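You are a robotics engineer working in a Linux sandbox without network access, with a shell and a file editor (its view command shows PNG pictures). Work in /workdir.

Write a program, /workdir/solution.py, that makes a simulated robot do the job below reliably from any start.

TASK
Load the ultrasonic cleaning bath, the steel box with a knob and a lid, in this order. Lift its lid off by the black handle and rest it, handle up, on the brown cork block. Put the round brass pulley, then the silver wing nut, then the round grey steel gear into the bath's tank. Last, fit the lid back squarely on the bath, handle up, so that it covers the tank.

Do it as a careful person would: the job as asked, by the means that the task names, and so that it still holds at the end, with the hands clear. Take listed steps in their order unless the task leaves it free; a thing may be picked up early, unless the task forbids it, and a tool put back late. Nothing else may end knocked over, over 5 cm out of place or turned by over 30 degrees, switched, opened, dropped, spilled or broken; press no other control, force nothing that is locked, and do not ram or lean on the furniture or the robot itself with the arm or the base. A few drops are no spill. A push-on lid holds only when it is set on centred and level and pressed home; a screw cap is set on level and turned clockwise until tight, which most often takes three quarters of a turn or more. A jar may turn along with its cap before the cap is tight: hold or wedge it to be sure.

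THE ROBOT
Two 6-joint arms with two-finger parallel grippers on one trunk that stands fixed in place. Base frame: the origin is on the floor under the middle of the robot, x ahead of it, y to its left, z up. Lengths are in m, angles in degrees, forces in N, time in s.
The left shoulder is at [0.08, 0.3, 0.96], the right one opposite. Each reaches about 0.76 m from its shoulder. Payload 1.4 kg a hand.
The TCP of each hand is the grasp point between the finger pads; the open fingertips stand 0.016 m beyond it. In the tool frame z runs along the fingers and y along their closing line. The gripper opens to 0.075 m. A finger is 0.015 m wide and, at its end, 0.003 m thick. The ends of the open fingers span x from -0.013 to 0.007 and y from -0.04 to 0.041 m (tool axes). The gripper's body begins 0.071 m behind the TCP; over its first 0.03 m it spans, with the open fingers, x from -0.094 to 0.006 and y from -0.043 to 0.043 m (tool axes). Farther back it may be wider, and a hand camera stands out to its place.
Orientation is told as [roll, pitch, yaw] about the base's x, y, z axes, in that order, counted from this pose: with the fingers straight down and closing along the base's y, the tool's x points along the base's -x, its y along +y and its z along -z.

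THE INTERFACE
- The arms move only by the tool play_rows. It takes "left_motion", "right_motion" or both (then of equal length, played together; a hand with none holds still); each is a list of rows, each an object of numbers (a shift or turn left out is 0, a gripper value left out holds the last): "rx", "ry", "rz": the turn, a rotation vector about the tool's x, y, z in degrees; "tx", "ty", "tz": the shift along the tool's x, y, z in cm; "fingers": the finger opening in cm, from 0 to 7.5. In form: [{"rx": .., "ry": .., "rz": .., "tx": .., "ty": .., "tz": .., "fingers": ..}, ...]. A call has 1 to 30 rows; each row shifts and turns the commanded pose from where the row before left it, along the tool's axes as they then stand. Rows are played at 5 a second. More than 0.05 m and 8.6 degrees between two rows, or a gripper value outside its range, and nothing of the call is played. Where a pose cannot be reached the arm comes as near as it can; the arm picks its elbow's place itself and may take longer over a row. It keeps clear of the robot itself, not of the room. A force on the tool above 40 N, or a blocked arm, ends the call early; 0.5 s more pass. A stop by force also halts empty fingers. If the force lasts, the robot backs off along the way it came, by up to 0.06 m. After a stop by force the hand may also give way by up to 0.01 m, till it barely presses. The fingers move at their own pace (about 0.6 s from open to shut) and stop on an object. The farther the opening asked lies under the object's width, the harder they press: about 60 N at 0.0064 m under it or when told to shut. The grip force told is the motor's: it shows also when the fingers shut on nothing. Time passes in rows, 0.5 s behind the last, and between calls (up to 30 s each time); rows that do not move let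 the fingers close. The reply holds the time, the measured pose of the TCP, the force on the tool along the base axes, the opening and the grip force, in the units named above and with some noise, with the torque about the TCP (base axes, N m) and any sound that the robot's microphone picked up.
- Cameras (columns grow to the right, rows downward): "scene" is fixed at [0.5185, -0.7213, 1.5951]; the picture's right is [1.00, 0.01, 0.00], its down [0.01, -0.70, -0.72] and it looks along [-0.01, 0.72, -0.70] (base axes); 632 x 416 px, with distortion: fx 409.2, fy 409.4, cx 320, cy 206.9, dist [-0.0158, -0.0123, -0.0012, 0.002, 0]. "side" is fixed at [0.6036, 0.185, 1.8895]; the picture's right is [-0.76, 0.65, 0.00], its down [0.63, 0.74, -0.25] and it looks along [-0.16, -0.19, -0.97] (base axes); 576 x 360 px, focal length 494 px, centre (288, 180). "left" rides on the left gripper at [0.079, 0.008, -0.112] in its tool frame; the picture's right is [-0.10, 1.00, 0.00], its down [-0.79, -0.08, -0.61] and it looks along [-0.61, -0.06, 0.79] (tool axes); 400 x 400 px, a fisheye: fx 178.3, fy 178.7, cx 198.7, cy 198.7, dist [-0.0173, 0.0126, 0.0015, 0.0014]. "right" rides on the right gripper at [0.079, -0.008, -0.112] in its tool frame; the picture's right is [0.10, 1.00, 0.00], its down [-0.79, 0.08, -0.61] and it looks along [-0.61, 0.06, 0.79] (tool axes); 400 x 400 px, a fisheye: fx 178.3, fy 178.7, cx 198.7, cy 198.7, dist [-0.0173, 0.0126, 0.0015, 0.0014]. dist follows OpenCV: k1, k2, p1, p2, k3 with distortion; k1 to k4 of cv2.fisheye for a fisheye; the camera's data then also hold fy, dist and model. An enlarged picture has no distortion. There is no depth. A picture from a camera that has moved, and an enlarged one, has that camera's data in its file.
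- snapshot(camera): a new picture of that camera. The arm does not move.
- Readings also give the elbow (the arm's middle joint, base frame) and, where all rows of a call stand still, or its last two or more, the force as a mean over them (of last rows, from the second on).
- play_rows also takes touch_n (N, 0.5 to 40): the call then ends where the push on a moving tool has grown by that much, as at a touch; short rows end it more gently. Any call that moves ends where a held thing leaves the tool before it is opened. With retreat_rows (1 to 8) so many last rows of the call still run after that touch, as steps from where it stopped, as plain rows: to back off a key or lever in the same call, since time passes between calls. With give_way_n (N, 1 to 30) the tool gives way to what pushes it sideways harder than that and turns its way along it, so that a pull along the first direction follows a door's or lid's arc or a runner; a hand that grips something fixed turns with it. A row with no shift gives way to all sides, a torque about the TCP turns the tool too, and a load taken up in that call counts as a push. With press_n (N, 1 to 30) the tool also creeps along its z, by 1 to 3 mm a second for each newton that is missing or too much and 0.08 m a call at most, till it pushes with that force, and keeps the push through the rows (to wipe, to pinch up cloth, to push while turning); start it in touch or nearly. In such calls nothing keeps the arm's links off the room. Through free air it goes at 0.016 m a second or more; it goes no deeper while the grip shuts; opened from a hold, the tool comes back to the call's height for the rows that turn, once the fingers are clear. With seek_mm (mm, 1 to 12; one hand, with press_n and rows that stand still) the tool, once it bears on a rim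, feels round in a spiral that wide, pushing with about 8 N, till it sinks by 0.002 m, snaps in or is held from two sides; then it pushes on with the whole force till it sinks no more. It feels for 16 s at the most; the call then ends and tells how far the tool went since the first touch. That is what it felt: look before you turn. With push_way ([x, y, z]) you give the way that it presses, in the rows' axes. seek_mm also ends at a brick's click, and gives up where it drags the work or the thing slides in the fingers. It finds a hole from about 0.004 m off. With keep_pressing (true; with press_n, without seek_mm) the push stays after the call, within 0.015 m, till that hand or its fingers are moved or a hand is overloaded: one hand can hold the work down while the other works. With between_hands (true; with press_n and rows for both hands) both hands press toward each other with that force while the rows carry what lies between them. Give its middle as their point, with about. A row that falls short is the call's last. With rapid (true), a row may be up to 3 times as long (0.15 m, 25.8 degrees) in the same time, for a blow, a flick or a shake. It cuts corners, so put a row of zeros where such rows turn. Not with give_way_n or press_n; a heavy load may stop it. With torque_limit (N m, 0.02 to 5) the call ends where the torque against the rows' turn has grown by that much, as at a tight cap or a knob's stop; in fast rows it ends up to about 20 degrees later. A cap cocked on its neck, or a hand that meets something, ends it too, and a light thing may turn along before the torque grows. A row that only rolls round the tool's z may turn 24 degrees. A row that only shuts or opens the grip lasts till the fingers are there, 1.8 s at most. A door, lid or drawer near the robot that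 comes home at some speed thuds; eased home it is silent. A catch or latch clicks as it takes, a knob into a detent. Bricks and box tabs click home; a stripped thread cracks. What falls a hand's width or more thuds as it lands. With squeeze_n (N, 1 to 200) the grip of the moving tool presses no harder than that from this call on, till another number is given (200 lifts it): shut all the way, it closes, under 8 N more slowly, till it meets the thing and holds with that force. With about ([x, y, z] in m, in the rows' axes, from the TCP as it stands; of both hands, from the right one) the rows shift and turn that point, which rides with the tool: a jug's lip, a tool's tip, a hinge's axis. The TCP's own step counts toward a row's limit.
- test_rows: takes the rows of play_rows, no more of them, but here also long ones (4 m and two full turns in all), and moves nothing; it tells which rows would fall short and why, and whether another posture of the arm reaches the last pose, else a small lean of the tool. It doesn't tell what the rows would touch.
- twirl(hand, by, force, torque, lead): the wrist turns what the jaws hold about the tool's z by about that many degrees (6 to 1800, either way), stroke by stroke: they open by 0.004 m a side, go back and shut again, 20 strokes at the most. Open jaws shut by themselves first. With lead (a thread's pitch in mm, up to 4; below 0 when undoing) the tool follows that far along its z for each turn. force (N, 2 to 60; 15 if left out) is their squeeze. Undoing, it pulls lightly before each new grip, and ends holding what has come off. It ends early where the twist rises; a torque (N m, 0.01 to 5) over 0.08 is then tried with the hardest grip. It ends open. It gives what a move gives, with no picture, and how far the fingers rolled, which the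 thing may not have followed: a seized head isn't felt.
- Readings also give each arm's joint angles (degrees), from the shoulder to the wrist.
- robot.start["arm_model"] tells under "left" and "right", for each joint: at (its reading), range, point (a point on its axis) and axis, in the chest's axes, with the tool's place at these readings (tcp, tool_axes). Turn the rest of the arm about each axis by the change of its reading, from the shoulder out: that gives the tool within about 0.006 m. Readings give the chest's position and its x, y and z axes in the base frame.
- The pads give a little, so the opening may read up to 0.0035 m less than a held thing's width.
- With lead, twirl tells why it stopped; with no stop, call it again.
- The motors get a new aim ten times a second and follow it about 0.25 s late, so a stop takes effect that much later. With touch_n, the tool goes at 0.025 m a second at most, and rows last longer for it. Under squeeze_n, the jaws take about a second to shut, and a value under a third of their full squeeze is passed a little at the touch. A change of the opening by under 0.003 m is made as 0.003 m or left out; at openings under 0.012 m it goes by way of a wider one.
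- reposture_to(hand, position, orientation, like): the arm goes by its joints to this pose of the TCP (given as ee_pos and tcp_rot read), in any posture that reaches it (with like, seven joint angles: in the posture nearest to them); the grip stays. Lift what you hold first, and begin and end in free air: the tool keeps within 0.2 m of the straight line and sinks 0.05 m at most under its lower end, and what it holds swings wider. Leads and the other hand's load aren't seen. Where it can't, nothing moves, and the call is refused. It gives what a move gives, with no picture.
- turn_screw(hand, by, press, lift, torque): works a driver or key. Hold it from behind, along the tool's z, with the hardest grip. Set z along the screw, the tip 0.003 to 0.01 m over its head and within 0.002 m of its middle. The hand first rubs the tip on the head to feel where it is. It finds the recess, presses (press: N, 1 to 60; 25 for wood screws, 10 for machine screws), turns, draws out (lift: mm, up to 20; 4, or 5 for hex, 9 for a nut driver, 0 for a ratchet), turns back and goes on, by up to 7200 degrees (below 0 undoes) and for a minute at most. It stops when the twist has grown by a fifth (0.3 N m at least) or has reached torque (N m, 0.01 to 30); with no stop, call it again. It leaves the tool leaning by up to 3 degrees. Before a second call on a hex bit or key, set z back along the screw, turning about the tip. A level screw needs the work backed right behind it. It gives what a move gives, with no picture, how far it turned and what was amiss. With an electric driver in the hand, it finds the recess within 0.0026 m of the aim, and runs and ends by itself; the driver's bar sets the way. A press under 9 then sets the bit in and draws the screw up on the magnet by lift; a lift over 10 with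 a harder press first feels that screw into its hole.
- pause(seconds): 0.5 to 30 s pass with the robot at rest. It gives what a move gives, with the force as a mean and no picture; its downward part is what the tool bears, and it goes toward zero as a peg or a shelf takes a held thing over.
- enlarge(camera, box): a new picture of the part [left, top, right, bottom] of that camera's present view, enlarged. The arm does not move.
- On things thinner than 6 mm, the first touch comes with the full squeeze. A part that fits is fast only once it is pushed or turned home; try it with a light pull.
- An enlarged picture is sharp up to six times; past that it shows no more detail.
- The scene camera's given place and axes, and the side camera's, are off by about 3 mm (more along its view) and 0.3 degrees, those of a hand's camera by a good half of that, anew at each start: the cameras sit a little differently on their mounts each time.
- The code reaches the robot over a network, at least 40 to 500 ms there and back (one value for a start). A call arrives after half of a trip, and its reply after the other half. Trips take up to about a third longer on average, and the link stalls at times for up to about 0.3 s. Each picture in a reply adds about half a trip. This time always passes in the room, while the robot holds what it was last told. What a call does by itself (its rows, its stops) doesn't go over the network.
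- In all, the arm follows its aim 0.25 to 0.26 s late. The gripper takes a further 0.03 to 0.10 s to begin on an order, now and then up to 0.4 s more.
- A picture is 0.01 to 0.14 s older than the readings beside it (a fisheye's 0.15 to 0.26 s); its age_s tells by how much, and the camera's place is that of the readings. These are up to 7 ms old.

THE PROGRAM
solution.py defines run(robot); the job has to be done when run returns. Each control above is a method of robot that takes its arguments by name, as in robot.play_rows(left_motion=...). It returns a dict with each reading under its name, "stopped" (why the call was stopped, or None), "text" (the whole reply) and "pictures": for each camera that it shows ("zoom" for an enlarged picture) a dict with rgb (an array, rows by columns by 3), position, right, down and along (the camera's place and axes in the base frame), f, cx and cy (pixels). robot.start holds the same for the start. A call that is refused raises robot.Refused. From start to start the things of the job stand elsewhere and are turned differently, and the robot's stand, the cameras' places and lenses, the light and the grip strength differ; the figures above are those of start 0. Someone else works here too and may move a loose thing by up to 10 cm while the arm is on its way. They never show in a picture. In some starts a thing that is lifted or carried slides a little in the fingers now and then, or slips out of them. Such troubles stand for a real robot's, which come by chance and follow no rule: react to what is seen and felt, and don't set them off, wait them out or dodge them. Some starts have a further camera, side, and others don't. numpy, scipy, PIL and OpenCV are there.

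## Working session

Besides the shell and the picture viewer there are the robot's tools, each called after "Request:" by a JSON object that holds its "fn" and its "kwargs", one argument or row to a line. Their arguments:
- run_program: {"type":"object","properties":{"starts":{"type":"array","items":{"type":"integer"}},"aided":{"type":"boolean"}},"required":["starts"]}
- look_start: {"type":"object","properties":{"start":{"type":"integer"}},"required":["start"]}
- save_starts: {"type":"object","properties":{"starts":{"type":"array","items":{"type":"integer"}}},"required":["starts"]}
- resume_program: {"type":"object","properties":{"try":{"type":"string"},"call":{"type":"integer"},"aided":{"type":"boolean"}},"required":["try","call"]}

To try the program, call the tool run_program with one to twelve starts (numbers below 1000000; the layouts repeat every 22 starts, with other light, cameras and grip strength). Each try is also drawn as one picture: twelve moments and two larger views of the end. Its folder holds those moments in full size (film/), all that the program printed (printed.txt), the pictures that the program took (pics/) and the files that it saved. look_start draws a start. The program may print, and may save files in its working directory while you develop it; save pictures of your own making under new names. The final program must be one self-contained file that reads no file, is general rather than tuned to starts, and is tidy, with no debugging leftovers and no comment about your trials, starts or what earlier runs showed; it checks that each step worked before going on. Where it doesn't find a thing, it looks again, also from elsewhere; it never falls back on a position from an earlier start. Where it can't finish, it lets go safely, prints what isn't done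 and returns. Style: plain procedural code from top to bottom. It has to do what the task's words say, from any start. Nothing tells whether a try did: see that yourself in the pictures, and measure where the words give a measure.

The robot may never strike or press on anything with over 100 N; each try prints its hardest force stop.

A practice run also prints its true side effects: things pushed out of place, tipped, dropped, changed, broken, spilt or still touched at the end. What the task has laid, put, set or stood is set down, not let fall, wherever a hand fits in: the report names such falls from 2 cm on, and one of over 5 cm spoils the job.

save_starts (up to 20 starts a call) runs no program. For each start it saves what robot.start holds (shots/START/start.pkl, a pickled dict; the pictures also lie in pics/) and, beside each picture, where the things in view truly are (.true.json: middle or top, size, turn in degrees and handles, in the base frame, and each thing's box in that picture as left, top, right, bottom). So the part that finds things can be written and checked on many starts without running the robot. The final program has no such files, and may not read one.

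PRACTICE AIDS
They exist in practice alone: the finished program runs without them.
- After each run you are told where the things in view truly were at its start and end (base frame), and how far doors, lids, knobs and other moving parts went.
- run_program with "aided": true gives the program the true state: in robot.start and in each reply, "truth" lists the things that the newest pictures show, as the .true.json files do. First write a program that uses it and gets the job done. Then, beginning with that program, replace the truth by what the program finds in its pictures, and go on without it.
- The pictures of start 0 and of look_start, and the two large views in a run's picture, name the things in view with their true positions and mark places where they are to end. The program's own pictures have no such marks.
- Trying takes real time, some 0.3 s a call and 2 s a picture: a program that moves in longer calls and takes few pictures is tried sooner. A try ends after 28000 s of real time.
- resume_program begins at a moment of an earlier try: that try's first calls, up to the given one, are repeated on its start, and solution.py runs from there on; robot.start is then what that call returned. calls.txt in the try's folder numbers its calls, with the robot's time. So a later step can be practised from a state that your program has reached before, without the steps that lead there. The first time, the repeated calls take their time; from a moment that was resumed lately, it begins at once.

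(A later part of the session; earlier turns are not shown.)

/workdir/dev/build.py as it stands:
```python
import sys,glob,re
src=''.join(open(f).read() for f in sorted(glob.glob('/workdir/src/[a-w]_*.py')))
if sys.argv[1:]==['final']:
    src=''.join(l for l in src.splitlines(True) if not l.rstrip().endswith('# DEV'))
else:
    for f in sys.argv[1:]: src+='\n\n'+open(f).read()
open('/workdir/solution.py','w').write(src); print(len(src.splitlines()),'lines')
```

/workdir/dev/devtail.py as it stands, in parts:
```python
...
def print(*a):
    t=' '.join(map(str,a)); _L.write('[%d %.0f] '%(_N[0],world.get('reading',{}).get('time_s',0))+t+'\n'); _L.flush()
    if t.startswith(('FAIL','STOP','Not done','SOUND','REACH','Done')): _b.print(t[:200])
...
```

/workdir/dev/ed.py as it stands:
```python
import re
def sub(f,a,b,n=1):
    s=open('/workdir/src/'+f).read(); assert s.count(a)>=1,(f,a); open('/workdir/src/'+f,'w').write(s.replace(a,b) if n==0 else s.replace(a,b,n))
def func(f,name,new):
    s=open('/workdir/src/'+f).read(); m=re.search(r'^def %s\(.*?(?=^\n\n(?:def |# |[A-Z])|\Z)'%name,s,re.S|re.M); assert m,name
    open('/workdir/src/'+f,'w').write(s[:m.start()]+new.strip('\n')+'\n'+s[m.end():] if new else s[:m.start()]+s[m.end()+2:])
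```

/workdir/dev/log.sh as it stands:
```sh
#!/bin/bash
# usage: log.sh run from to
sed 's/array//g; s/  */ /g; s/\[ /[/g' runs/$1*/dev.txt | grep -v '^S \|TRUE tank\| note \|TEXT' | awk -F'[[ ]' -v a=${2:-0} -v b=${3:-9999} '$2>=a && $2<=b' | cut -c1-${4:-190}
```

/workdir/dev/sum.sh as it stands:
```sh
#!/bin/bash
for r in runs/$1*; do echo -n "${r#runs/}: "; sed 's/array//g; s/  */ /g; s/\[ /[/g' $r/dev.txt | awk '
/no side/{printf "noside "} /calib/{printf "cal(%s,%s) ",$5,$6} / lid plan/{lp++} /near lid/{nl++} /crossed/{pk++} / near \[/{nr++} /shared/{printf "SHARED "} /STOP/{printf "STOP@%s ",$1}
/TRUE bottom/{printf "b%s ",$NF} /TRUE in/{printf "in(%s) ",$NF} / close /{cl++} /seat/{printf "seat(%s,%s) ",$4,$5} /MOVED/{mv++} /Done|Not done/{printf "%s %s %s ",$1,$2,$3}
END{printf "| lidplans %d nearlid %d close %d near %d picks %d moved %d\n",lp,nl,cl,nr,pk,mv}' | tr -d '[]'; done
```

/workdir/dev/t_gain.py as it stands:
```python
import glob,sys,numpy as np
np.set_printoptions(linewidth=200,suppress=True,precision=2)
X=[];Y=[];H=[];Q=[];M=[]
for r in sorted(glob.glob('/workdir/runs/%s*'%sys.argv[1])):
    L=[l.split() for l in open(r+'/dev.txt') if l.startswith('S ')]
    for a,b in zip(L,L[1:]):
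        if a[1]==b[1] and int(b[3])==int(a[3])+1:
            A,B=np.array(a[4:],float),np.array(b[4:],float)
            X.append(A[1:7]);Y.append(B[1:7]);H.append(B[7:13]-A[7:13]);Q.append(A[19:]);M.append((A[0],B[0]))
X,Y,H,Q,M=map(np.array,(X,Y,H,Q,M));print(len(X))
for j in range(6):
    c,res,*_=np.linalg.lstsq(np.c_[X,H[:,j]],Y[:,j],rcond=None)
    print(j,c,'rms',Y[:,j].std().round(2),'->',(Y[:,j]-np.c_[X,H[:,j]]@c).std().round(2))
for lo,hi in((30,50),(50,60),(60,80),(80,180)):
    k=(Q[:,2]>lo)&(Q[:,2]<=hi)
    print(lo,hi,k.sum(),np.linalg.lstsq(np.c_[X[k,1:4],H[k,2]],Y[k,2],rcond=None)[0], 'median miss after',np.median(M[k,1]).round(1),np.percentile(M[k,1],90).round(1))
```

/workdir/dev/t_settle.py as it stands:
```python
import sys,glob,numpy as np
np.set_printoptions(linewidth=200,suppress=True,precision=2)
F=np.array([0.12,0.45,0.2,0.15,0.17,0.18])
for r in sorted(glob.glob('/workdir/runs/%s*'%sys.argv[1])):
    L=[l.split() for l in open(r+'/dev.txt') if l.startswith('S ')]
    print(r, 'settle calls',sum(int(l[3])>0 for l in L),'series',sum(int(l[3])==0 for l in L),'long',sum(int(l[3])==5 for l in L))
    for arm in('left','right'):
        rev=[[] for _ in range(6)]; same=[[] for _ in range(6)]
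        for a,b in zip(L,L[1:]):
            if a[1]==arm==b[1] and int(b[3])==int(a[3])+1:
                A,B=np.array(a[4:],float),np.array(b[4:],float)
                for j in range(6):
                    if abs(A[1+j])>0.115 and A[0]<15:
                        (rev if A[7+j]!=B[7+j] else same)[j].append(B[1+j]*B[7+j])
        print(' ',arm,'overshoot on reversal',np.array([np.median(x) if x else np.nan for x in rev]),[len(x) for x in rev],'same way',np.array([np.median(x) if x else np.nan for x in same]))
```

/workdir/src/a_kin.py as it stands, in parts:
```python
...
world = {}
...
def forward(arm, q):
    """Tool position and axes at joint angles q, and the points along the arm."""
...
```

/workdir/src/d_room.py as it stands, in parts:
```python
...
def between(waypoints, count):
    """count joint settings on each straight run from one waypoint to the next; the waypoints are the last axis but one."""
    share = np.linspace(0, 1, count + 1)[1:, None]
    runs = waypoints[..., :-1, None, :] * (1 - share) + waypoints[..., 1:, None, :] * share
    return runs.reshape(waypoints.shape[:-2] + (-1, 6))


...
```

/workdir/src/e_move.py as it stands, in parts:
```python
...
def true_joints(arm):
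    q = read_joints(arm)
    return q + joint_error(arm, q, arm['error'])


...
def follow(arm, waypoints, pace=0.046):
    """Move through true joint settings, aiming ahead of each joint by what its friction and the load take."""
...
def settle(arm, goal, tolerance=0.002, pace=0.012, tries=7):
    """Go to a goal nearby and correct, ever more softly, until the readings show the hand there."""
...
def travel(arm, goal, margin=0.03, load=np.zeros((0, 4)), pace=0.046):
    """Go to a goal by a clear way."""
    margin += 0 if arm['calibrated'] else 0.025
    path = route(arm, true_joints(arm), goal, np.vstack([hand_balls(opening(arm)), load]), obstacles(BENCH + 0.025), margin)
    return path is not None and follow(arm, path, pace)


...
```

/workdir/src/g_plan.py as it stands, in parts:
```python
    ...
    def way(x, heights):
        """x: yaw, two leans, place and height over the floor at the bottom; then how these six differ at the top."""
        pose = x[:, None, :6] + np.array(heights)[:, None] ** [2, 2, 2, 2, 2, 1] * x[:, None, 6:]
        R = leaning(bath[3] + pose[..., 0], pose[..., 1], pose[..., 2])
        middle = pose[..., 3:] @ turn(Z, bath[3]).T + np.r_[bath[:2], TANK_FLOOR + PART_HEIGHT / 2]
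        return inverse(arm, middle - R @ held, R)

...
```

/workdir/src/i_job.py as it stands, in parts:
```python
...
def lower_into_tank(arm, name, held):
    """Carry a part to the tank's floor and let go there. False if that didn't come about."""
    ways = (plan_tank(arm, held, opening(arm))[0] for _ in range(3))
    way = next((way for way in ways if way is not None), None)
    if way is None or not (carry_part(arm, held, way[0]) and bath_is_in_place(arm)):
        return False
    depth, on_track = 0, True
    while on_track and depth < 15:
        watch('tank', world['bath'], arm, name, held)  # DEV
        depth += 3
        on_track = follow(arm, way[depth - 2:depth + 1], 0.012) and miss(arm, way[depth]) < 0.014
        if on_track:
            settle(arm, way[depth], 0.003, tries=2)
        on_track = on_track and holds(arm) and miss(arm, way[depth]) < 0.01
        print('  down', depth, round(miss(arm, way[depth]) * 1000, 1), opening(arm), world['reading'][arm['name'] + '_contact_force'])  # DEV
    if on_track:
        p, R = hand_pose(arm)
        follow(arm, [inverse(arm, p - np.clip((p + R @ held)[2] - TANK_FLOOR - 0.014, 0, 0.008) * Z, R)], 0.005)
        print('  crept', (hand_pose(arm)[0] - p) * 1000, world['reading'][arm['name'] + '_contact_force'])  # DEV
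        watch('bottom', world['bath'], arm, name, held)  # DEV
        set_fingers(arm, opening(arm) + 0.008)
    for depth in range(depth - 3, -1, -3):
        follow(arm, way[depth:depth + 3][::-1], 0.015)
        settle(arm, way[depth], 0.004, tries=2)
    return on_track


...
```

Request:
{"fn": "run_program", "kwargs": {
  "starts": [22,25,26,28,31,33,36,45],
  "aided": true
}}

```text
start 22: the program ran to its end; ended at 765 s after 355 calls; force stops 0; side effects: none; picture: runs/019_start22/film.png
truly, at the start (base frame, m): bath lid middle [0.59, 0.01, 0.976], turned -90.0 degrees; sanding block middle [0.541, 0.22, 0.795], turned -99.0 degrees; brass pulley middle [0.63, -0.264, 0.79], turned 68.0 degrees; wing nut middle [0.533, -0.197, 0.79], turned -122.0 degrees; steel gear middle [0.606, -0.343, 0.789], turned -12.0 degrees; ultrasonic bath middle [0.602, 0.01, 0.87], turned -90.0 degrees; ultrasonic bath power button middle [0.512, -0.085, 0.806], slid to -0.0 (shut 0.0, open 0.002); ultrasonic bath timer knob middle [0.506, -0.024, 0.812], turned to 0.0 degrees (shut 0.0, open 270.0); large screwdriver middle [0.594, 0.593, 0.792], turned -112.0 degrees; bath plug middle [0.702, -0.144, 0.8], turned -85.0 degrees; t-handle key middle [0.645, 0.535, 0.784], turned -35.0 degrees; digital scale tare button middle [0.759, -0.28, 0.799], slid to -0.0 (shut 0.0, open 0.002); bath cord middle [0.696, -0.095, 0.794]; sheet offcut middle [0.746, 0.455, 0.781], turned -90.0 degrees; small screwdriver middle [0.589, 0.656, 0.786], turned -128.0 degrees; aluminium bar middle [0.795, 0.289, 0.791], turned 87.0 degrees
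truly, at the end (base frame, m): bath lid middle [0.591, 0.01, 0.976], turned -90.0 degrees; sanding block middle [0.541, 0.22, 0.795], turned -99.0 degrees; brass pulley middle [0.627, 0.096, 0.85], turned 141.0 degrees; wing nut middle [0.638, 0.02, 0.851], turned 112.0 degrees; steel gear middle [0.622, 0.061, 0.856], turned 68.0 degrees; ultrasonic bath middle [0.602, 0.01, 0.87], turned -90.0 degrees
truly, parts that move: ultrasonic bath power button slides from 0 (shut) to 2 (open) mm: -0 at the start, -0 to -0 on the way, -0 at the end; ultrasonic bath timer knob turns from 0 (shut) to 270 (open) degrees: 0 at the start, 0 to 0 on the way, 0 at the end; digital scale tare button slides from 0 (shut) to 2 (open) mm: -0 at the start, -0 to -0 on the way, -0 at the end; feed handwheel turns from 0 (shut) to 360 (open) degrees: 0 at the start, 0 to 0 on the way, 0 at the end; tailstock handwheel turns from 0 (shut) to 360 (open) degrees: -0 at the start, -0 to -0 on the way, -0 at the end; drill lever turns from 0 (shut) to 72 (open) degrees: -0 at the start, -0 to -0 on the way, -0 at the end; drill switch turns from 0 (shut) to 24 (open) degrees: 0 at the start, 0 to 0 on the way, 0 at the end; table clamp screw turns from 0 (shut) to 360 (open) degrees: 0 at the start, 0 to 0 on the way, 0 at the end
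Done.

start 25: the program ran to its end; ended at 614 s after 281 calls; force stops 0; side effects: none; picture: runs/019_start25/film.png
truly, at the start (base frame, m): bath lid middle [0.54, -0.04, 0.976], turned -90.0 degrees; sanding block middle [0.495, 0.188, 0.795], turned -79.0 degrees; brass pulley middle [0.552, -0.378, 0.79], turned 32.0 degrees; wing nut middle [0.493, -0.28, 0.79], turned -11.0 degrees; steel gear middle [0.484, -0.378, 0.789], turned 103.0 degrees; ultrasonic bath middle [0.552, -0.04, 0.87], turned -90.0 degrees; ultrasonic bath power button middle [0.462, -0.135, 0.806], slid to -0.0 (shut 0.0, open 0.002); ultrasonic bath timer knob middle [0.456, -0.074, 0.812], turned to 0.0 degrees (shut 0.0, open 270.0); large screwdriver middle [0.544, 0.543, 0.792], turned -112.0 degrees; bath plug middle [0.652, -0.194, 0.8], turned -85.0 degrees; t-handle key middle [0.595, 0.485, 0.784], turned -35.0 degrees; bath cord middle [0.646, -0.145, 0.794]; digital scale tare button middle [0.709, -0.33, 0.799], slid to -0.0 (shut 0.0, open 0.002); sheet offcut middle [0.696, 0.405, 0.781], turned -90.0 degrees; small screwdriver middle [0.539, 0.606, 0.786], turned -128.0 degrees; black lever middle [0.605, 0.552, 0.787], turned -162.0 degrees
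truly, at the end (base frame, m): bath lid middle [0.543, -0.042, 0.976], turned -90.0 degrees; sanding block middle [0.495, 0.188, 0.795], turned -79.0 degrees; brass pulley middle [0.563, -0.112, 0.85], turned 109.0 degrees; wing nut middle [0.555, 0.006, 0.85], turned -84.0 degrees; ultrasonic bath middle [0.552, -0.04, 0.87], turned -90.0 degrees; large screwdriver middle [0.544, 0.543, 0.792], turned -112.0 degrees
truly, parts that move: ultrasonic bath power button slides from 0 (shut) to 2 (open) mm: -0 at the start, -0 to -0 on the way, -0 at the end; ultrasonic bath timer knob turns from 0 (shut) to 270 (open) degrees: 0 at the start, 0 to 0 on the way, 0 at the end; digital scale tare button slides from 0 (shut) to 2 (open) mm: -0 at the start, -0 to -0 on the way, -0 at the end; feed handwheel turns from 0 (shut) to 360 (open) degrees: 0 at the start, 0 to 0 on the way, 0 at the end; tailstock handwheel turns from 0 (shut) to 360 (open) degrees: -0 at the start, -0 to -0 on the way, -0 at the end; drill lever turns from 0 (shut) to 72 (open) degrees: -0 at the start, -0 to -0 on the way, -0 at the end; drill switch turns from 0 (shut) to 24 (open) degrees: 0 at the start, 0 to 0 on the way, 0 at the end; table clamp screw turns from 0 (shut) to 360 (open) degrees: 0 at the start, 0 to 0 on the way, 0 at the end
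Done.

start 26: the program ran to its end; ended at 591 s after 292 calls; force stops 0; side effects: none; picture: runs/019_start26/film.png
truly, at the start (base frame, m): bath lid middle [0.54, -0.04, 0.976], turned -90.0 degrees; sanding block middle [0.512, 0.255, 0.795], turned 11.0 degrees; brass pulley middle [0.62, -0.31, 0.79], turned 105.0 degrees; wing nut middle [0.503, -0.311, 0.79], turned -87.0 degrees; steel gear middle [0.563, -0.33, 0.789], turned -88.0 degrees; ultrasonic bath middle [0.552, -0.04, 0.87], turned -90.0 degrees; ultrasonic bath power button middle [0.462, -0.135, 0.806], slid to -0.0 (shut 0.0, open 0.002); ultrasonic bath timer knob middle [0.456, -0.074, 0.812], turned to 0.0 degrees (shut 0.0, open 270.0); large screwdriver middle [0.544, 0.543, 0.792], turned -112.0 degrees; bath plug middle [0.652, -0.194, 0.8], turned -85.0 degrees; t-handle key middle [0.595, 0.485, 0.784], turned -35.0 degrees; bath cord middle [0.646, -0.145, 0.794]; digital scale tare button middle [0.709, -0.33, 0.799], slid to -0.0 (shut 0.0, open 0.002); sheet offcut middle [0.696, 0.405, 0.781], turned -90.0 degrees; small screwdriver middle [0.539, 0.606, 0.786], turned -128.0 degrees; black lever middle [0.605, 0.552, 0.787], turned -162.0 degrees
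truly, at the end (base frame, m): bath lid middle [0.544, -0.04, 0.976], turned -89.0 degrees; sanding block middle [0.512, 0.255, 0.795], turned 11.0 degrees; brass pulley middle [0.562, -0.114, 0.85], turned -170.0 degrees; wing nut middle [0.554, -0.009, 0.85], turned -89.0 degrees; steel gear middle [0.581, -0.081, 0.849], turned 3.0 degrees; ultrasonic bath middle [0.552, -0.04, 0.87], turned -90.0 degrees; feed handwheel middle [0.462, 0.68, 0.815], turned to 0.0 degrees (shut 0.0, open 360.0); tailstock handwheel middle [0.526, 0.662, 0.883], turned to -0.0 degrees (shut 0.0, open 360.0); cross slide handwheel middle [0.384, 0.803, 0.827], turned to -0.0 degrees (shut 0.0, open 360.0); large screwdriver middle [0.544, 0.543, 0.792], turned -112.0 degrees; small screwdriver middle [0.539, 0.606, 0.786], turned -128.0 degrees; cross slide middle [0.472, 0.793, 0.849], slid to -0.0 (shut -0.022, open 0.009)
truly, parts that move: ultrasonic bath power button slides from 0 (shut) to 2 (open) mm: -0 at the start, -0 to -0 on the way, -0 at the end; ultrasonic bath timer knob turns from 0 (shut) to 270 (open) degrees: 0 at the start, 0 to 0 on the way, 0 at the end; digital scale tare button slides from 0 (shut) to 2 (open) mm: -0 at the start, -0 to -0 on the way, -0 at the end; feed handwheel turns from 0 (shut) to 360 (open) degrees: 0 at the start, 0 to 0 on the way, 0 at the end; tailstock handwheel turns from 0 (shut) to 360 (open) degrees: -0 at the start, -0 to -0 on the way, -0 at the end; cross slide handwheel turns from 0 (shut) to 360 (open) degrees: -0 at the start, -0 to -0 on the way, -0 at the end; cross slide slides from -22 (shut) to 9 (open) mm: -0 at the start, -0 to -0 on the way, -0 at the end; drill lever turns from 0 (shut) to 72 (open) degrees: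 -0 at the start, -0 to -0 on the way, -0 at the end
Done.

start 28: the program ran to its end; ended at 727 s after 355 calls; force stops 0; side effects: none; picture: runs/019_start28/film.png
truly, at the start (base frame, m): bath lid middle [0.59, 0.21, 0.976], turned -90.0 degrees; sanding block middle [0.568, 0.536, 0.795], turned -159.0 degrees; brass pulley middle [0.626, -0.115, 0.79], turned -138.0 degrees; wing nut middle [0.474, 0.139, 0.79], turned 150.0 degrees; steel gear middle [0.631, 0.019, 0.789], turned 154.0 degrees; ultrasonic bath middle [0.602, 0.21, 0.87], turned -90.0 degrees; ultrasonic bath timer knob middle [0.506, 0.176, 0.812], turned to 0.0 degrees (shut 0.0, open 270.0); ultrasonic bath power button middle [0.512, 0.115, 0.806], slid to -0.0 (shut 0.0, open 0.002); emery stick middle [0.741, 0.245, 0.785], turned 85.0 degrees; bath cord middle [0.696, 0.105, 0.794]; job card middle [0.755, -0.285, 0.781], turned -96.0 degrees; bath plug middle [0.702, 0.056, 0.8], turned -85.0 degrees; measuring jug middle [0.771, -0.462, 0.845], turned -140.0 degrees; hand file middle [0.788, 0.236, 0.791], turned 94.0 degrees; digital scale tare button middle [0.759, -0.08, 0.799], slid to -0.0 (shut 0.0, open 0.002); brass bar middle [0.795, 0.446, 0.791], turned 86.0 degrees
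truly, at the end (base frame, m): bath lid middle [0.592, 0.206, 0.976], turned -90.0 degrees; sanding block middle [0.568, 0.536, 0.795], turned -159.0 degrees; brass pulley middle [0.619, 0.166, 0.85], turned 46.0 degrees; wing nut middle [0.632, 0.289, 0.85], turned 112.0 degrees; steel gear middle [0.634, 0.235, 0.849], turned 70.0 degrees; ultrasonic bath middle [0.602, 0.21, 0.87], turned -90.0 degrees
truly, parts that move: ultrasonic bath timer knob turns from 0 (shut) to 270 (open) degrees: 0 at the start, 0 to 0 on the way, 0 at the end; ultrasonic bath power button slides from 0 (shut) to 2 (open) mm: -0 at the start, -0 to -0 on the way, -0 at the end; digital scale tare button slides from 0 (shut) to 2 (open) mm: -0 at the start, -0 to -0 on the way, -0 at the end; drill lever turns from 0 (shut) to 72 (open) degrees: -0 at the start, -0 to -0 on the way, -0 at the end; drill switch turns from 0 (shut) to 24 (open) degrees: 0 at the start, 0 to 0 on the way, 0 at the end; drill quill slides from 0 (shut) to 36 (open) mm: -0 at the start, -0 to -0 on the way, -0 at the end; table clamp screw turns from 0 (shut) to 360 (open) degrees: 0 at the start, 0 to 0 on the way, 0 at the end; tailstock handwheel turns from 0 (shut) to 360 (open) degrees: -0 at the start, -0 to -0 on the way, -0 at the end
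Done.

start 31: the program ran to its end; ended at 642 s after 322 calls; force stops 0; side effects: none; picture: runs/019_start31/film.png
truly, at the start (base frame, m): bath lid middle [0.595, -0.079, 0.976], turned -94.0 degrees; sanding block middle [0.525, 0.236, 0.795], turned 151.0 degrees; brass pulley middle [0.565, -0.373, 0.79], turned 87.0 degrees; wing nut middle [0.506, -0.422, 0.79], turned 34.0 degrees; steel gear middle [0.502, -0.349, 0.789], turned -21.0 degrees; ultrasonic bath middle [0.607, -0.08, 0.87], turned -94.0 degrees; ultrasonic bath power button middle [0.511, -0.168, 0.806], slid to -0.0 (shut 0.0, open 0.002); ultrasonic bath timer knob middle [0.508, -0.107, 0.812], turned to 0.0 degrees (shut 0.0, open 270.0); large screwdriver middle [0.594, 0.493, 0.792], turned -112.0 degrees; t-handle key middle [0.645, 0.435, 0.784], turned -35.0 degrees; bath plug middle [0.702, -0.243, 0.8], turned -83.0 degrees; small screwdriver middle [0.589, 0.556, 0.786], turned -128.0 degrees; bath cord middle [0.698, -0.193, 0.795]; black lever middle [0.655, 0.502, 0.787], turned -162.0 degrees; feed handwheel middle [0.512, 0.63, 0.815], turned to 0.0 degrees (shut 0.0, open 360.0); tailstock handwheel middle [0.576, 0.612, 0.883], turned to -0.0 degrees (shut 0.0, open 360.0)
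truly, at the end (base frame, m): bath lid middle [0.596, -0.078, 0.976], turned -92.0 degrees; sanding block middle [0.525, 0.236, 0.795], turned 151.0 degrees; brass pulley middle [0.628, 0.005, 0.85], turned 176.0 degrees; wing nut middle [0.635, -0.166, 0.85], turned 80.0 degrees; steel gear middle [0.638, -0.074, 0.849], turned 162.0 degrees; ultrasonic bath middle [0.607, -0.08, 0.87], turned -94.0 degrees; cross slide handwheel middle [0.434, 0.753, 0.827], turned to -0.0 degrees (shut 0.0, open 360.0); feed handwheel middle [0.512, 0.63, 0.815], turned to 0.0 degrees (shut 0.0, open 360.0); tailstock handwheel middle [0.576, 0.612, 0.883], turned to -0.0 degrees (shut 0.0, open 360.0); cross slide middle [0.522, 0.743, 0.849], slid to -0.0 (shut -0.022, open 0.009); lathe carriage middle [0.516, 0.753, 0.825], slid to 0.0 (shut -0.066, open 0.018); large screwdriver middle [0.594, 0.493, 0.792], turned -112.0 degrees; small screwdriver middle [0.589, 0.556, 0.786], turned -128.0 degrees
truly, parts that move: ultrasonic bath power button slides from 0 (shut) to 2 (open) mm: -0 at the start, -0 to -0 on the way, -0 at the end; ultrasonic bath timer knob turns from 0 (shut) to 270 (open) degrees: 0 at the start, 0 to 0 on the way, 0 at the end; feed handwheel turns from 0 (shut) to 360 (open) degrees: 0 at the start, 0 to 0 on the way, 0 at the end; tailstock handwheel turns from 0 (shut) to 360 (open) degrees: -0 at the start, -0 to -0 on the way, -0 at the end; digital scale tare button slides from 0 (shut) to 2 (open) mm: -0 at the start, -0 to -0 on the way, -0 at the end; cross slide handwheel turns from 0 (shut) to 360 (open) degrees: -0 at the start, -0 to -0 on the way, -0 at the end; cross slide slides from -22 (shut) to 9 (open) mm: -0 at the start, -0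 to -0 on the way, -0 at the end; lathe carriage slides from -66 (shut) to 18 (open) mm: 0 at the start, 0 to 0 on the way, 0 at the end
Done.

start 33: the program ran to its end; ended at 478 s after 227 calls; force stops 0; side effects: none; picture: runs/019_start33/film.png
truly, at the start (base frame, m): bath lid middle [0.49, 0.21, 0.976], turned -90.0 degrees; sanding block middle [0.386, 0.413, 0.795], turned 91.0 degrees; brass pulley middle [0.488, -0.1, 0.79], turned 157.0 degrees; wing nut middle [0.38, 0.101, 0.79], turned -33.0 degrees; steel gear middle [0.453, 0.028, 0.789], turned -119.0 degrees; ultrasonic bath middle [0.502, 0.21, 0.87], turned -90.0 degrees; ultrasonic bath timer knob middle [0.406, 0.176, 0.812], turned to 0.0 degrees (shut 0.0, open 270.0); ultrasonic bath power button middle [0.412, 0.115, 0.806], slid to -0.0 (shut 0.0, open 0.002); job card middle [0.655, -0.285, 0.781], turned -96.0 degrees; measuring jug middle [0.671, -0.462, 0.845], turned -140.0 degrees; emery stick middle [0.641, 0.245, 0.785], turned 85.0 degrees; digital scale tare button middle [0.659, -0.08, 0.799], slid to -0.0 (shut 0.0, open 0.002); bath cord middle [0.596, 0.105, 0.794]; ink pad middle [0.775, -0.335, 0.788], turned -90.0 degrees; inspection stamp middle [0.77, -0.24, 0.811], turned -67.0 degrees; bath plug middle [0.602, 0.056, 0.8], turned -85.0 degrees
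truly, at the end (base frame, m): bath lid middle [0.493, 0.209, 0.976], turned -90.0 degrees; sanding block middle [0.386, 0.413, 0.795], turned 91.0 degrees; brass pulley middle [0.503, 0.187, 0.85], turned -70.0 degrees; steel gear middle [0.495, 0.138, 0.849], turned 117.0 degrees; ultrasonic bath middle [0.502, 0.21, 0.87], turned -90.0 degrees; large screwdriver middle [0.494, 0.793, 0.792], turned -112.0 degrees; ultrasonic bath timer knob middle [0.406, 0.176, 0.812], turned to 0.0 degrees (shut 0.0, open 270.0)
truly, parts that move: ultrasonic bath timer knob turns from 0 (shut) to 270 (open) degrees: 0 at the start, 0 to 0 on the way, 0 at the end; ultrasonic bath power button slides from 0 (shut) to 2 (open) mm: -0 at the start, -0 to -0 on the way, -0 at the end; digital scale tare button slides from 0 (shut) to 2 (open) mm: -0 at the start, -0 to -0 on the way, -0 at the end; drill lever turns from 0 (shut) to 72 (open) degrees: -0 at the start, -0 to -0 on the way, -0 at the end; drill switch turns from 0 (shut) to 24 (open) degrees: 0 at the start, 0 to 0 on the way, 0 at the end; drill quill slides from 0 (shut) to 36 (open) mm: -0 at the start, -0 to -0 on the way, -0 at the end; table clamp screw turns from 0 (shut) to 360 (open) degrees: 0 at the start, 0 to 0 on the way, 0 at the end
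Done.

start 36: the program ran to its end; ended at 719 s after 308 calls; force stops 0; side effects: none; picture: runs/019_start36/film.png
truly, at the start (base frame, m): bath lid middle [0.59, 0.01, 0.976], turned -90.0 degrees; sanding block middle [0.509, 0.331, 0.795], turned 47.0 degrees; brass pulley middle [0.69, -0.24, 0.79], turned 154.0 degrees; wing nut middle [0.478, -0.253, 0.79], turned 50.0 degrees; steel gear middle [0.576, -0.299, 0.789], turned -97.0 degrees; ultrasonic bath middle [0.602, 0.01, 0.87], turned -90.0 degrees; ultrasonic bath power button middle [0.512, -0.085, 0.806], slid to -0.0 (shut 0.0, open 0.002); ultrasonic bath timer knob middle [0.506, -0.024, 0.812], turned to 0.0 degrees (shut 0.0, open 270.0); large screwdriver middle [0.594, 0.593, 0.792], turned -112.0 degrees; bath plug middle [0.702, -0.144, 0.8], turned -85.0 degrees; t-handle key middle [0.645, 0.535, 0.784], turned -35.0 degrees; digital scale tare button middle [0.759, -0.28, 0.799], slid to -0.0 (shut 0.0, open 0.002); bath cord middle [0.696, -0.095, 0.794]; sheet offcut middle [0.746, 0.455, 0.781], turned -90.0 degrees; small screwdriver middle [0.589, 0.656, 0.786], turned -128.0 degrees; aluminium bar middle [0.795, 0.289, 0.791], turned 87.0 degrees
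truly, at the end (base frame, m): bath lid middle [0.595, 0.008, 0.976], turned -89.0 degrees; sanding block middle [0.509, 0.331, 0.795], turned 47.0 degrees; brass pulley middle [0.623, 0.099, 0.85], turned -130.0 degrees; steel gear middle [0.636, 0.066, 0.856], turned -10.0 degrees; ultrasonic bath middle [0.602, 0.01, 0.87], turned -90.0 degrees; feed handwheel middle [0.512, 0.73, 0.815], turned to 0.0 degrees (shut 0.0, open 360.0)
truly, parts that move: ultrasonic bath power button slides from 0 (shut) to 2 (open) mm: -0 at the start, -0 to -0 on the way, -0 at the end; ultrasonic bath timer knob turns from 0 (shut) to 270 (open) degrees: 0 at the start, 0 to 0 on the way, 0 at the end; digital scale tare button slides from 0 (shut) to 2 (open) mm: -0 at the start, -0 to -0 on the way, -0 at the end; feed handwheel turns from 0 (shut) to 360 (open) degrees: 0 at the start, 0 to 0 on the way, 0 at the end; tailstock handwheel turns from 0 (shut) to 360 (open) degrees: -0 at the start, -0 to -0 on the way, -0 at the end; drill lever turns from 0 (shut) to 72 (open) degrees: -0 at the start, -0 to -0 on the way, -0 at the end; drill switch turns from 0 (shut) to 24 (open) degrees: 0 at the start, 0 to 0 on the way, 0 at the end; drill quill slides from 0 (shut) to 36 (open) mm: -0 at the start, -0 to -0 on the way, -0 at the end
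Done.

start 45: the program ran to its end; ended at 638 s after 289 calls; force stops 0; side effects: none; picture: runs/019_start45/film.png
truly, at the start (base frame, m): bath lid middle [0.54, 0.01, 0.976], turned -90.0 degrees; sanding block middle [0.508, 0.255, 0.795], turned 136.0 degrees; brass pulley middle [0.551, -0.342, 0.79], turned -29.0 degrees; wing nut middle [0.54, -0.291, 0.79], turned -143.0 degrees; steel gear middle [0.617, -0.321, 0.789], turned 79.0 degrees; ultrasonic bath middle [0.552, 0.01, 0.87], turned -90.0 degrees; ultrasonic bath power button middle [0.462, -0.085, 0.806], slid to -0.0 (shut 0.0, open 0.002); ultrasonic bath timer knob middle [0.456, -0.024, 0.812], turned to 0.0 degrees (shut 0.0, open 270.0); bath plug middle [0.652, -0.144, 0.8], turned -85.0 degrees; large screwdriver middle [0.544, 0.593, 0.792], turned -112.0 degrees; digital scale tare button middle [0.709, -0.28, 0.799], slid to -0.0 (shut 0.0, open 0.002); t-handle key middle [0.595, 0.535, 0.784], turned -35.0 degrees; bath cord middle [0.646, -0.095, 0.794]; sheet offcut middle [0.696, 0.455, 0.781], turned -90.0 degrees; aluminium bar middle [0.745, 0.289, 0.791], turned 87.0 degrees; brass bar middle [0.745, 0.246, 0.791], turned 86.0 degrees
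truly, at the end (base frame, m): bath lid middle [0.546, 0.007, 0.976], turned -90.0 degrees; sanding block middle [0.508, 0.255, 0.795], turned 136.0 degrees; brass pulley middle [0.572, -0.072, 0.85], turned 131.0 degrees; wing nut middle [0.563, 0.089, 0.851], turned -83.0 degrees; steel gear middle [0.567, -0.044, 0.858], turned 166.0 degrees; ultrasonic bath middle [0.552, 0.01, 0.87], turned -90.0 degrees
truly, parts that move: ultrasonic bath power button slides from 0 (shut) to 2 (open) mm: -0 at the start, -0 to -0 on the way, -0 at the end; ultrasonic bath timer knob turns from 0 (shut) to 270 (open) degrees: 0 at the start, 0 to 0 on the way, 0 at the end; digital scale tare button slides from 0 (shut) to 2 (open) mm: -0 at the start, -0 to -0 on the way, -0 at the end; feed handwheel turns from 0 (shut) to 360 (open) degrees: 0 at the start, 0 to 0 on the way, 0 at the end; tailstock handwheel turns from 0 (shut) to 360 (open) degrees: -0 at the start, -0 to -0 on the way, -0 at the end; drill lever turns from 0 (shut) to 72 (open) degrees: -0 at the start, -0 to -0 on the way, -0 at the end; drill switch turns from 0 (shut) to 24 (open) degrees: 0 at the start, 0 to 0 on the way, 0 at the end; drill quill slides from 0 (shut) to 36 (open) mm: -0 at the start, -0 to -0 on the way, -0 at the end
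Done.
```

```bash
cd /workdir; dev/sum.sh 019; python3 dev/t_settle.py 019 | grep series; python3 dev/t_gain.py 019 | tail -4; grep -h MOVED runs/019*/dev.txt | cut -c1-150
```

```text
019_start22: cal(729,0.36) cal(617,0.4) b0.858 in(0.85) b0.851 in(0.851) b0.871 in(0.856) seat(5.4,-7.8) seat(-1.6,-3.9) 355 765 Done. | lidplans 3 nearlid 3 close 4 near 8 picks 4 moved 0
019_start25: cal(690,0.36) cal(1157,0.38) b0.856 in(0.85) b0.856 in(0.85) b0.854 in(0.849) seat(4.7,-7.1) seat(-1.5,-1.5) 281 614 Done. | lidplans 3 nearlid 3 close 3 near 6 picks 3 moved 1
019_start26: cal(472,0.3) cal(508,0.42) b0.856 in(0.85) b0.851 in(0.85) b0.857 in(0.849) seat(5.5,-1.9) seat(1.1,-1.) 292 591 Done. | lidplans 3 nearlid 3 close 4 near 6 picks 3 moved 3
019_start28: noside cal(607,0.37) cal(973,0.45) SHARED b0.859 in(0.85) b0.853 in(0.85) b0.86 in(0.849) seat(-0.7,-4.7) seat(-0.8,-4.1) 355 727 Done. | lidplans 3 nearlid 3 close 5 near 8 picks 4 moved 2
019_start31: cal(414,0.39) cal(678,0.43) b0.859 in(0.85) b0.858 in(0.85) b0.857 in(0.849) seat(4.2,-1.8) seat(-1.,-5.5) seat(-1.6,1.4) 322 642 Done. | lidplans 4 nearlid 4 close 3 near 6 picks 3 moved 0
019_start33: noside cal(583,0.36) b0.859 in(0.85) b0.854 in(0.85) b0.856 in(0.849) seat(0.4,-1.4) 227 478 Done. | lidplans 2 nearlid 2 close 3 near 6 picks 3 moved 1
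019_start36: noside cal(482,0.36) cal(579,0.44) b0.856 in(0.85) b0.865 in(0.85) b0.873 in(0.856) seat(3.1,-2.2) seat(1.2,-1.8) 308 718 Done. | lidplans 3 nearlid 3 close 3 near 6 picks 3 moved 2
019_start45: noside cal(469,0.41) cal(526,0.44) b0.855 in(0.85) b0.859 in(0.851) b0.866 in(0.858) seat(3.8,-6.5) seat(1.6,-3.4) 289 638 Done. | lidplans 3 nearlid 3 close 4 near 8 picks 3 moved 1
/workdir/runs/019_start22 settle calls 81 series 87 long 2
/workdir/runs/019_start25 settle calls 54 series 73 long 2
/workdir/runs/019_start26 settle calls 60 series 73 long 2
/workdir/runs/019_start28 settle calls 93 series 81 long 4
/workdir/runs/019_start31 settle calls 80 series 79 long 3
/workdir/runs/019_start33 settle calls 31 series 67 long 0
/workdir/runs/019_start36 settle calls 76 series 73 long 3
/workdir/runs/019_start45 settle calls 55 series 74 long 0
30 50 152 [-0.12 -0.26 -0.04  0.14] median miss after 2.5 7.2
50 60 184 [-0.41 -0.25  0.11  0.  ] median miss after 1.9 4.1
60 80 90 [-0.29 -0.19  0.    0.05] median miss after 1.8 3.6
80 180 104 [-0.17 -0.1  -0.03 -0.09] median miss after 1.6 3.0
[193 417] MOVED steel gear [0.484, -0.378, 0.789] [0.481, -0.379, 0.789] 103.0 102.0
[99 206] MOVED brass pulley [0.62, -0.31, 0.79] [0.62, -0.312, 0.791] 105.0 104.0
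[148 311] MOVED wing nut [0.503, -0.311, 0.79] [0.503, -0.313, 0.79] -87.0 -102.0
[200 401] MOVED steel gear [0.563, -0.33, 0.789] [0.565, -0.331, 0.789] -88.0 -89.0
[109 235] MOVED brass pulley [0.626, -0.115, 0.79] [0.625, -0.113, 0.791] -138.0 -137.0
[142 306] MOVED brass pulley [0.497, 0.002, 0.79] [0.496, 0.0, 0.791] -82.0 -82.0
[124 258] MOVED wing nut [0.38, 0.101, 0.79] [0.382, 0.099, 0.79] -33.0 -18.0
[103 248] MOVED brass pulley [0.69, -0.24, 0.79] [0.69, -0.238, 0.791] 154.0 153.0
[161 377] MOVED wing nut [0.478, -0.253, 0.79] [0.48, -0.255, 0.79] 50.0 50.0
[138 313] MOVED wing nut [0.54, -0.291, 0.79] [0.475, -0.25, 0.79] -143.0 -124.0
```

```bash
cd /workdir; dev/log.sh 019_start22 80 270 150 | grep -v 'pick plan\| down \|rim' | head -60; echo; dev/log.sh 019_start45 130 160 150 | grep -v 'pick plan\| down \|rim'
```

```text
[83 206] close brass pulley [(([633.8, -264. , 788. , 121. ]), ([37., 37.]), 1010, 0.5, 0.8, 0.3)]
[88 217] near [(([1.7, 5.7]), 1430)]
[88 217] TRUE near [-3.8 -0. 2. ] yaw -53 tilt 0 z 0.79
[88 217] crossed [-0.1 5. 1.7]
[97 232] touch True 0.02 [1.7 0.2 -4.5] [6.1, -0.2, 5.5]
[99 236] grip 0.0327 60.1 [2.1 -0.9 2.6] [-1. 0. 9.6]
[102 240] TRUE lifted [-4.1 -2.6 -0.9] yaw 68 tilt 1 z 0.836
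[102 240] tank plan right [9.4 3.7 3. 1.7] [-13.9 -8.6 55.1] [77.5 -19.3 16. ] [32. 21. 10. 10. 10. 10.] 9.6 0.192
[107 253] in place [-0.3 0.7 0. -0.3] 0.21
[125 298] touch True 0.025 [-0.9 0.5 -10.5] [1.7, -0.1, 4.3]
[134 316] close brass pulley [(([630.8, -261.5, 788. , 154.3]), ([37., 36.]), 1031, 0.51, 0.8, 0.3)]
[137 324] near [(([1. , 2.4]), 1421)]
[137 324] TRUE near [-3.8 -3.5 2. ] yaw -88 tilt 0 z 0.79
[137 324] crossed [-0.1 2. 1. ]
[144 336] touch True 0.02 [1.2 -0.6 -4.3] [5.8, 0.3, 5.9]
[146 340] grip 0.0321 60.0 [1.6 -1.5 2.8] [-1.5 0. 9.9]
[149 344] TRUE lifted [-3.2 -2.5 -1.9] yaw 64 tilt 1 z 0.837
[149 344] tank plan right [9.2 4.1 3.8 0.6] [-13.7 -9.3 55.1] [77.9 -19.8 16. ] [35. 16. 12. 10. 10. 9.] 9.4 0.189
[154 357] in place [0. 0.5 0. 0.3] 0.21
[165 382] crept [1. 0.9 -4.2] [-5.5, -2.8, -0.9]
[166 382] TRUE bottom [-1.6 -3. -1.5] yaw -38 tilt 30 z 0.858
[182 412] newcomer 942.0 1657
[182 412] TRUE in [-2.6 -6.6 2. ] yaw -40 tilt 0 z 0.85
[182 412] wing nut
[195 430] close wing nut [(([535.6, -197.3, 788. , 58.1]), ([40., 14.]), 202, -0.0, 0.6, 0.3)]
[199 439] near [(([2.7, 13.8]), 252)]
[199 439] TRUE near [-2.6 0.3 2. ] yaw -0 tilt 0 z 0.79
[199 439] crossed [-2.5 3.3 7.8]
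[210 458] touch True 0.02 [2.4 -0.1 -5.5] [-1.7, 0.0, 5.8]
[212 461] grip 0.0114 59.7 [2.5 -0.7 4. ] [-1.9 0. 10.5]
[215 465] TRUE lifted [-1.5 -3.8 -3. ] yaw 58 tilt 1 z 0.834
[215 465] tank plan right [7.7 6.4 5.3 5.1] [183. 29.6 -5.7] [11.8 -34.7 16. ] [55. 33. 16. 11. 8. 8.] 7.2 0.172
[220 480] in place [-1. 1.1 0. -0.4] 0.24
[231 506] crept [-0.6 0.9 -13.7] [8.0, 4.2, 1.3]
[232 506] TRUE bottom [-2.3 -3.4 -3.4] yaw -64 tilt 49 z 0.851
[246 539] newcomer 585.0 675
[246 539] TRUE in [-2.3 -4.8 3. ] yaw -68 tilt 50 z 0.851
[246 539] steel gear
[254 551] close steel gear [(([607.8, -343.6, 788. , 148. ]), ([40., 39.]), 1073, 0.08, 0.8, 0.2)]
[257 560] near [(([0. , 1.4]), 1239)]
[257 560] TRUE near [-1.8 0.6 1. ] yaw 20 tilt 0 z 0.789
[257 560] crossed [-0. 1.2 0.1]
[265 574] touch True 0.02 [0.5 -0.5 -4.9] [4.2, -1.1, 5.2]
[267 577] grip 0.0365 59.6 [-0.2 -0.8 2.1] [-3.3 0. 10.3]
[270 582] TRUE lifted [-3.1 -0.2 -2.5] yaw -12 tilt 1 z 0.832
[270 582] tank plan right [3.5 2.5 -1. 0.1] [-17.1 -10.3 55.4] [76.4 -23.7 22.4] [53. 26. 11. 10. 9. 9.] 8.9 0.192

[136 311] close wing nut [(([535.4, -293.7, 788. , -142.5]), ([39., 13.]), 190, 0.07, 0.6, 0.3)]
[138 313] MOVED wing nut [0.54, -0.291, 0.79] [0.475, -0.25, 0.79] -143.0 -124.0
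[139 320] near []
[139 320] TRUE near [-60.4 43.7 2. ] yaw 19 tilt 0 z 0.79
[143 326] close wing nut [(([472.6, -246.8, 788. , 52. ]), ([29., 13.]), 166, 0.08, 0.62, 0.8)]
[147 333] near [(([1.4, 1.5]), 226)]
[147 333] TRUE near [2.4 -3.2 2. ] yaw 4 tilt 0 z 0.79
[147 333] crossed [0.8 0.6 1.3]
[152 342] touch True 0.02 [-0.6 -0.4 -3.8] [-2.4, 0.1, 8.4]
[154 346] grip 0.0115 57.9 [-1.6 -1.1 4.7] [-5.8 -0. 9.3]
[156 348] TRUE lifted [0.5 -4.8 -3.8] yaw 54 tilt 0 z 0.829
[156 348] tank plan right [10.3 8.5 8.9 8. ] [-11.7 -4.6 53.2] [82. -13.8 15.7] [62. 26. 11. 11. 10. 10.] 10.4 0.176
[160 360] in place [-0.4 -0.2 0. 0. ] 0.37
```

```bash
cd /workdir; sed -n '/^\[107 /,/^\[125 /p' runs/019_start22/dev.txt | sed 's/  */ /g' | awk '/^S /{printf "%s %s %s %.1f | %.2f %.2f %.2f %.2f %.2f %.2f | lead %.1f %.1f %.1f | goal %.0f %.0f %.0f %.0f %.0f %.0f\n",$2,$3,$4,$5,$6,$7,$8,$9,$10,$11,$19,$20,$21,$24,$25,$26,$27,$28,$29; next}{print}' | cut -c1-170 | head -24; echo; grep -h 'crept' runs/019*/dev.txt | sed 's/  */ /g' | cut -d' ' -f4- | paste - - -
```

```text
[107 253] in place [-0.3 0.7 0. -0.3] 0.21
[107 253] TRUE tank [-1. -4.6 -3.5] yaw -37 tilt 62 z 1.054
right 108 0 10.3 | 0.06 -0.64 -0.03 -0.68 -0.09 -0.17 | lead 0.6 -1.3 -0.1 | goal 29 49 56 6 59 -37
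right 109 1 4.4 | 0.04 -0.22 -0.24 0.02 -0.03 0.10 | lead 0.8 -1.0 -0.2 | goal 29 49 56 6 59 -37
[110 261] down 3 2.2 0.0324 [0.5, -0.4, -0.4]
[110 261] TRUE tank [-1.3 -4.7 -2.1] yaw -36 tilt 47 z 1.004
right 111 0 1.4 | 0.11 -0.09 0.36 -0.58 0.01 0.05 | lead 0.9 -1.9 0.4 | goal 29 56 45 21 58 -36
[111 264] down 6 1.4 0.0324 [-0.9, -0.3, -0.2]
[111 264] TRUE tank [-2. -3.9 -3.1] yaw -34 tilt 37 z 0.959
right 112 0 4.2 | 0.07 -0.82 1.00 -0.85 0.41 0.15 | lead 1.8 -2.9 1.3 | goal 29 63 38 28 58 -36
right 113 1 3.3 | -0.10 0.66 -0.94 0.91 -0.13 -0.08 | lead 1.0 -1.8 0.3 | goal 29 63 38 28 58 -36
[114 270] down 9 10.3 0.0324 [8.2, 4.5, -0.7]
right 115 0 2.0 | 0.01 0.52 -0.91 0.92 -0.01 0.10 | lead -1.2 -0.6 -1.0 | goal 29 56 45 21 58 -36
right 116 0 1.7 | -0.07 -0.18 0.32 -0.32 0.26 -0.03 | lead -1.0 -1.0 -0.7 | goal 29 49 56 6 59 -37
right 117 0 2.5 | 0.09 -0.18 0.15 0.02 -0.29 0.42 | lead -0.8 -1.1 -0.7 | goal 29 46 64 -12 57 -41
[117 279] pick plan right 20.8 [-123. -0. 26.4]
right 119 0 11.4 | 0.11 -0.85 -0.20 -0.63 -0.06 -0.87 | lead 1.0 -0.9 0.2 | goal 4 55 57 41 93 6
right 120 1 1.9 | -0.07 -0.41 0.45 -0.24 -0.05 0.09 | lead 1.3 -1.4 0.4 | goal 4 55 57 41 93 6
right 121 0 2.0 | -0.10 0.35 -0.98 0.71 -0.13 0.09 | lead 0.9 -0.4 -0.6 | goal 4 57 61 35 93 6
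right 122 1 1.4 | -0.04 0.32 -0.63 0.36 0.21 0.13 | lead -0.3 0.1 -0.9 | goal 4 57 61 35 93 6
[125 298] touch True 0.025 [ -0.9 0.5 -10.5] [1.7, -0.1, 4.3]

[ 1. 0.9 -4.2] [-5.5, -2.8, -0.9]	[ -0.6 0.9 -13.7] [8.0, 4.2, 1.3]	[ 0.8 -1.1 -2. ] [-0.8, -1.4, 3.7]
[ 2. 0.5 -3.6] [9.9, 5.3, 0.8]	[ 0.2 -0.5 -8.9] [1.4, -0.2, 1.3]	[ 0.2 0. -0.1] [-2.4, -1.1, 2.0]
[-0.1 -0. -0.2] [7.8, 4.5, 2.2]	[-0.4 0.3 -3.2] [4.4, 0.9, 1.6]	[ 0.3 -0.2 -7.7] [1.7, 0.6, 1.6]
[ 0. -0.2 -2.2] [0.9, -0.6, 1.1]	[-1.4 0.3 -7.5] [8.6, -4.2, 0.8]	[ 0.5 0.3 -0.2] [5.5, -2.9, 3.6]
[ 1.8 1. -4.8] [2.8, 1.1, 2.4]	[ 0.4 -0.1 -7.4] [0.8, 0.5, 0.6]	[ 2.3 1.2 -1.9] [5.0, 1.5, 1.7]
[ 0.1 -0. -0.2] [-1.1, 0.5, 2.9]	[-0.1 -0.5 0.2] [1.2, 0.5, 3.6]	[-0.3 0. -0.2] [-6.1, 1.3, 0.5]
[-1.1 -0.2 -9.9] [-0.8, -0.9, -0.2]	[ 0.6 0.3 -5. ] [-0.3, 1.0, 2.4]	[ 3.7 2.2 -0.9] [4.4, 2.4, 2.0]
[-0.6 -0.9 -5. ] [7.0, 4.8, 2.9]	[ 0.8 0.8 -4.5] [0.8, -0.4, 3.4]	[-0.4 0.7 -0.8] [5.9, 4.1, 5.4]
```

```bash
cd /workdir; python3 - <<'E'
exec(open('dev/ed.py').read())
sub('i_job.py',"settle(arm, way[depth], 0.003, tries=2)","settle(arm, way[depth], 0.004, tries=3)")
sub('e_move.py',"""    return path is not None and follow(arm, path, pace)
""","""    if path and len(load): _p = forward(arm, between(np.array([true_joints(arm), *path]), 30))[0] * 1000; print('  route', len(path), 'x', _p[0, 0].round(), _p[:, 0].min().round(), 'edge', round(world['bath'][0] * 1000 - 150), 'top', _p[:, 2].max().round(), 'y', _p[[0, -1], 1], _p[:, 1].min().round(), _p[:, 1].max().round())  # DEV
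    return path is not None and follow(arm, path, pace)
""")
E
python3 dev/build.py dev/devtail.py
```

```text
1403 lines
```

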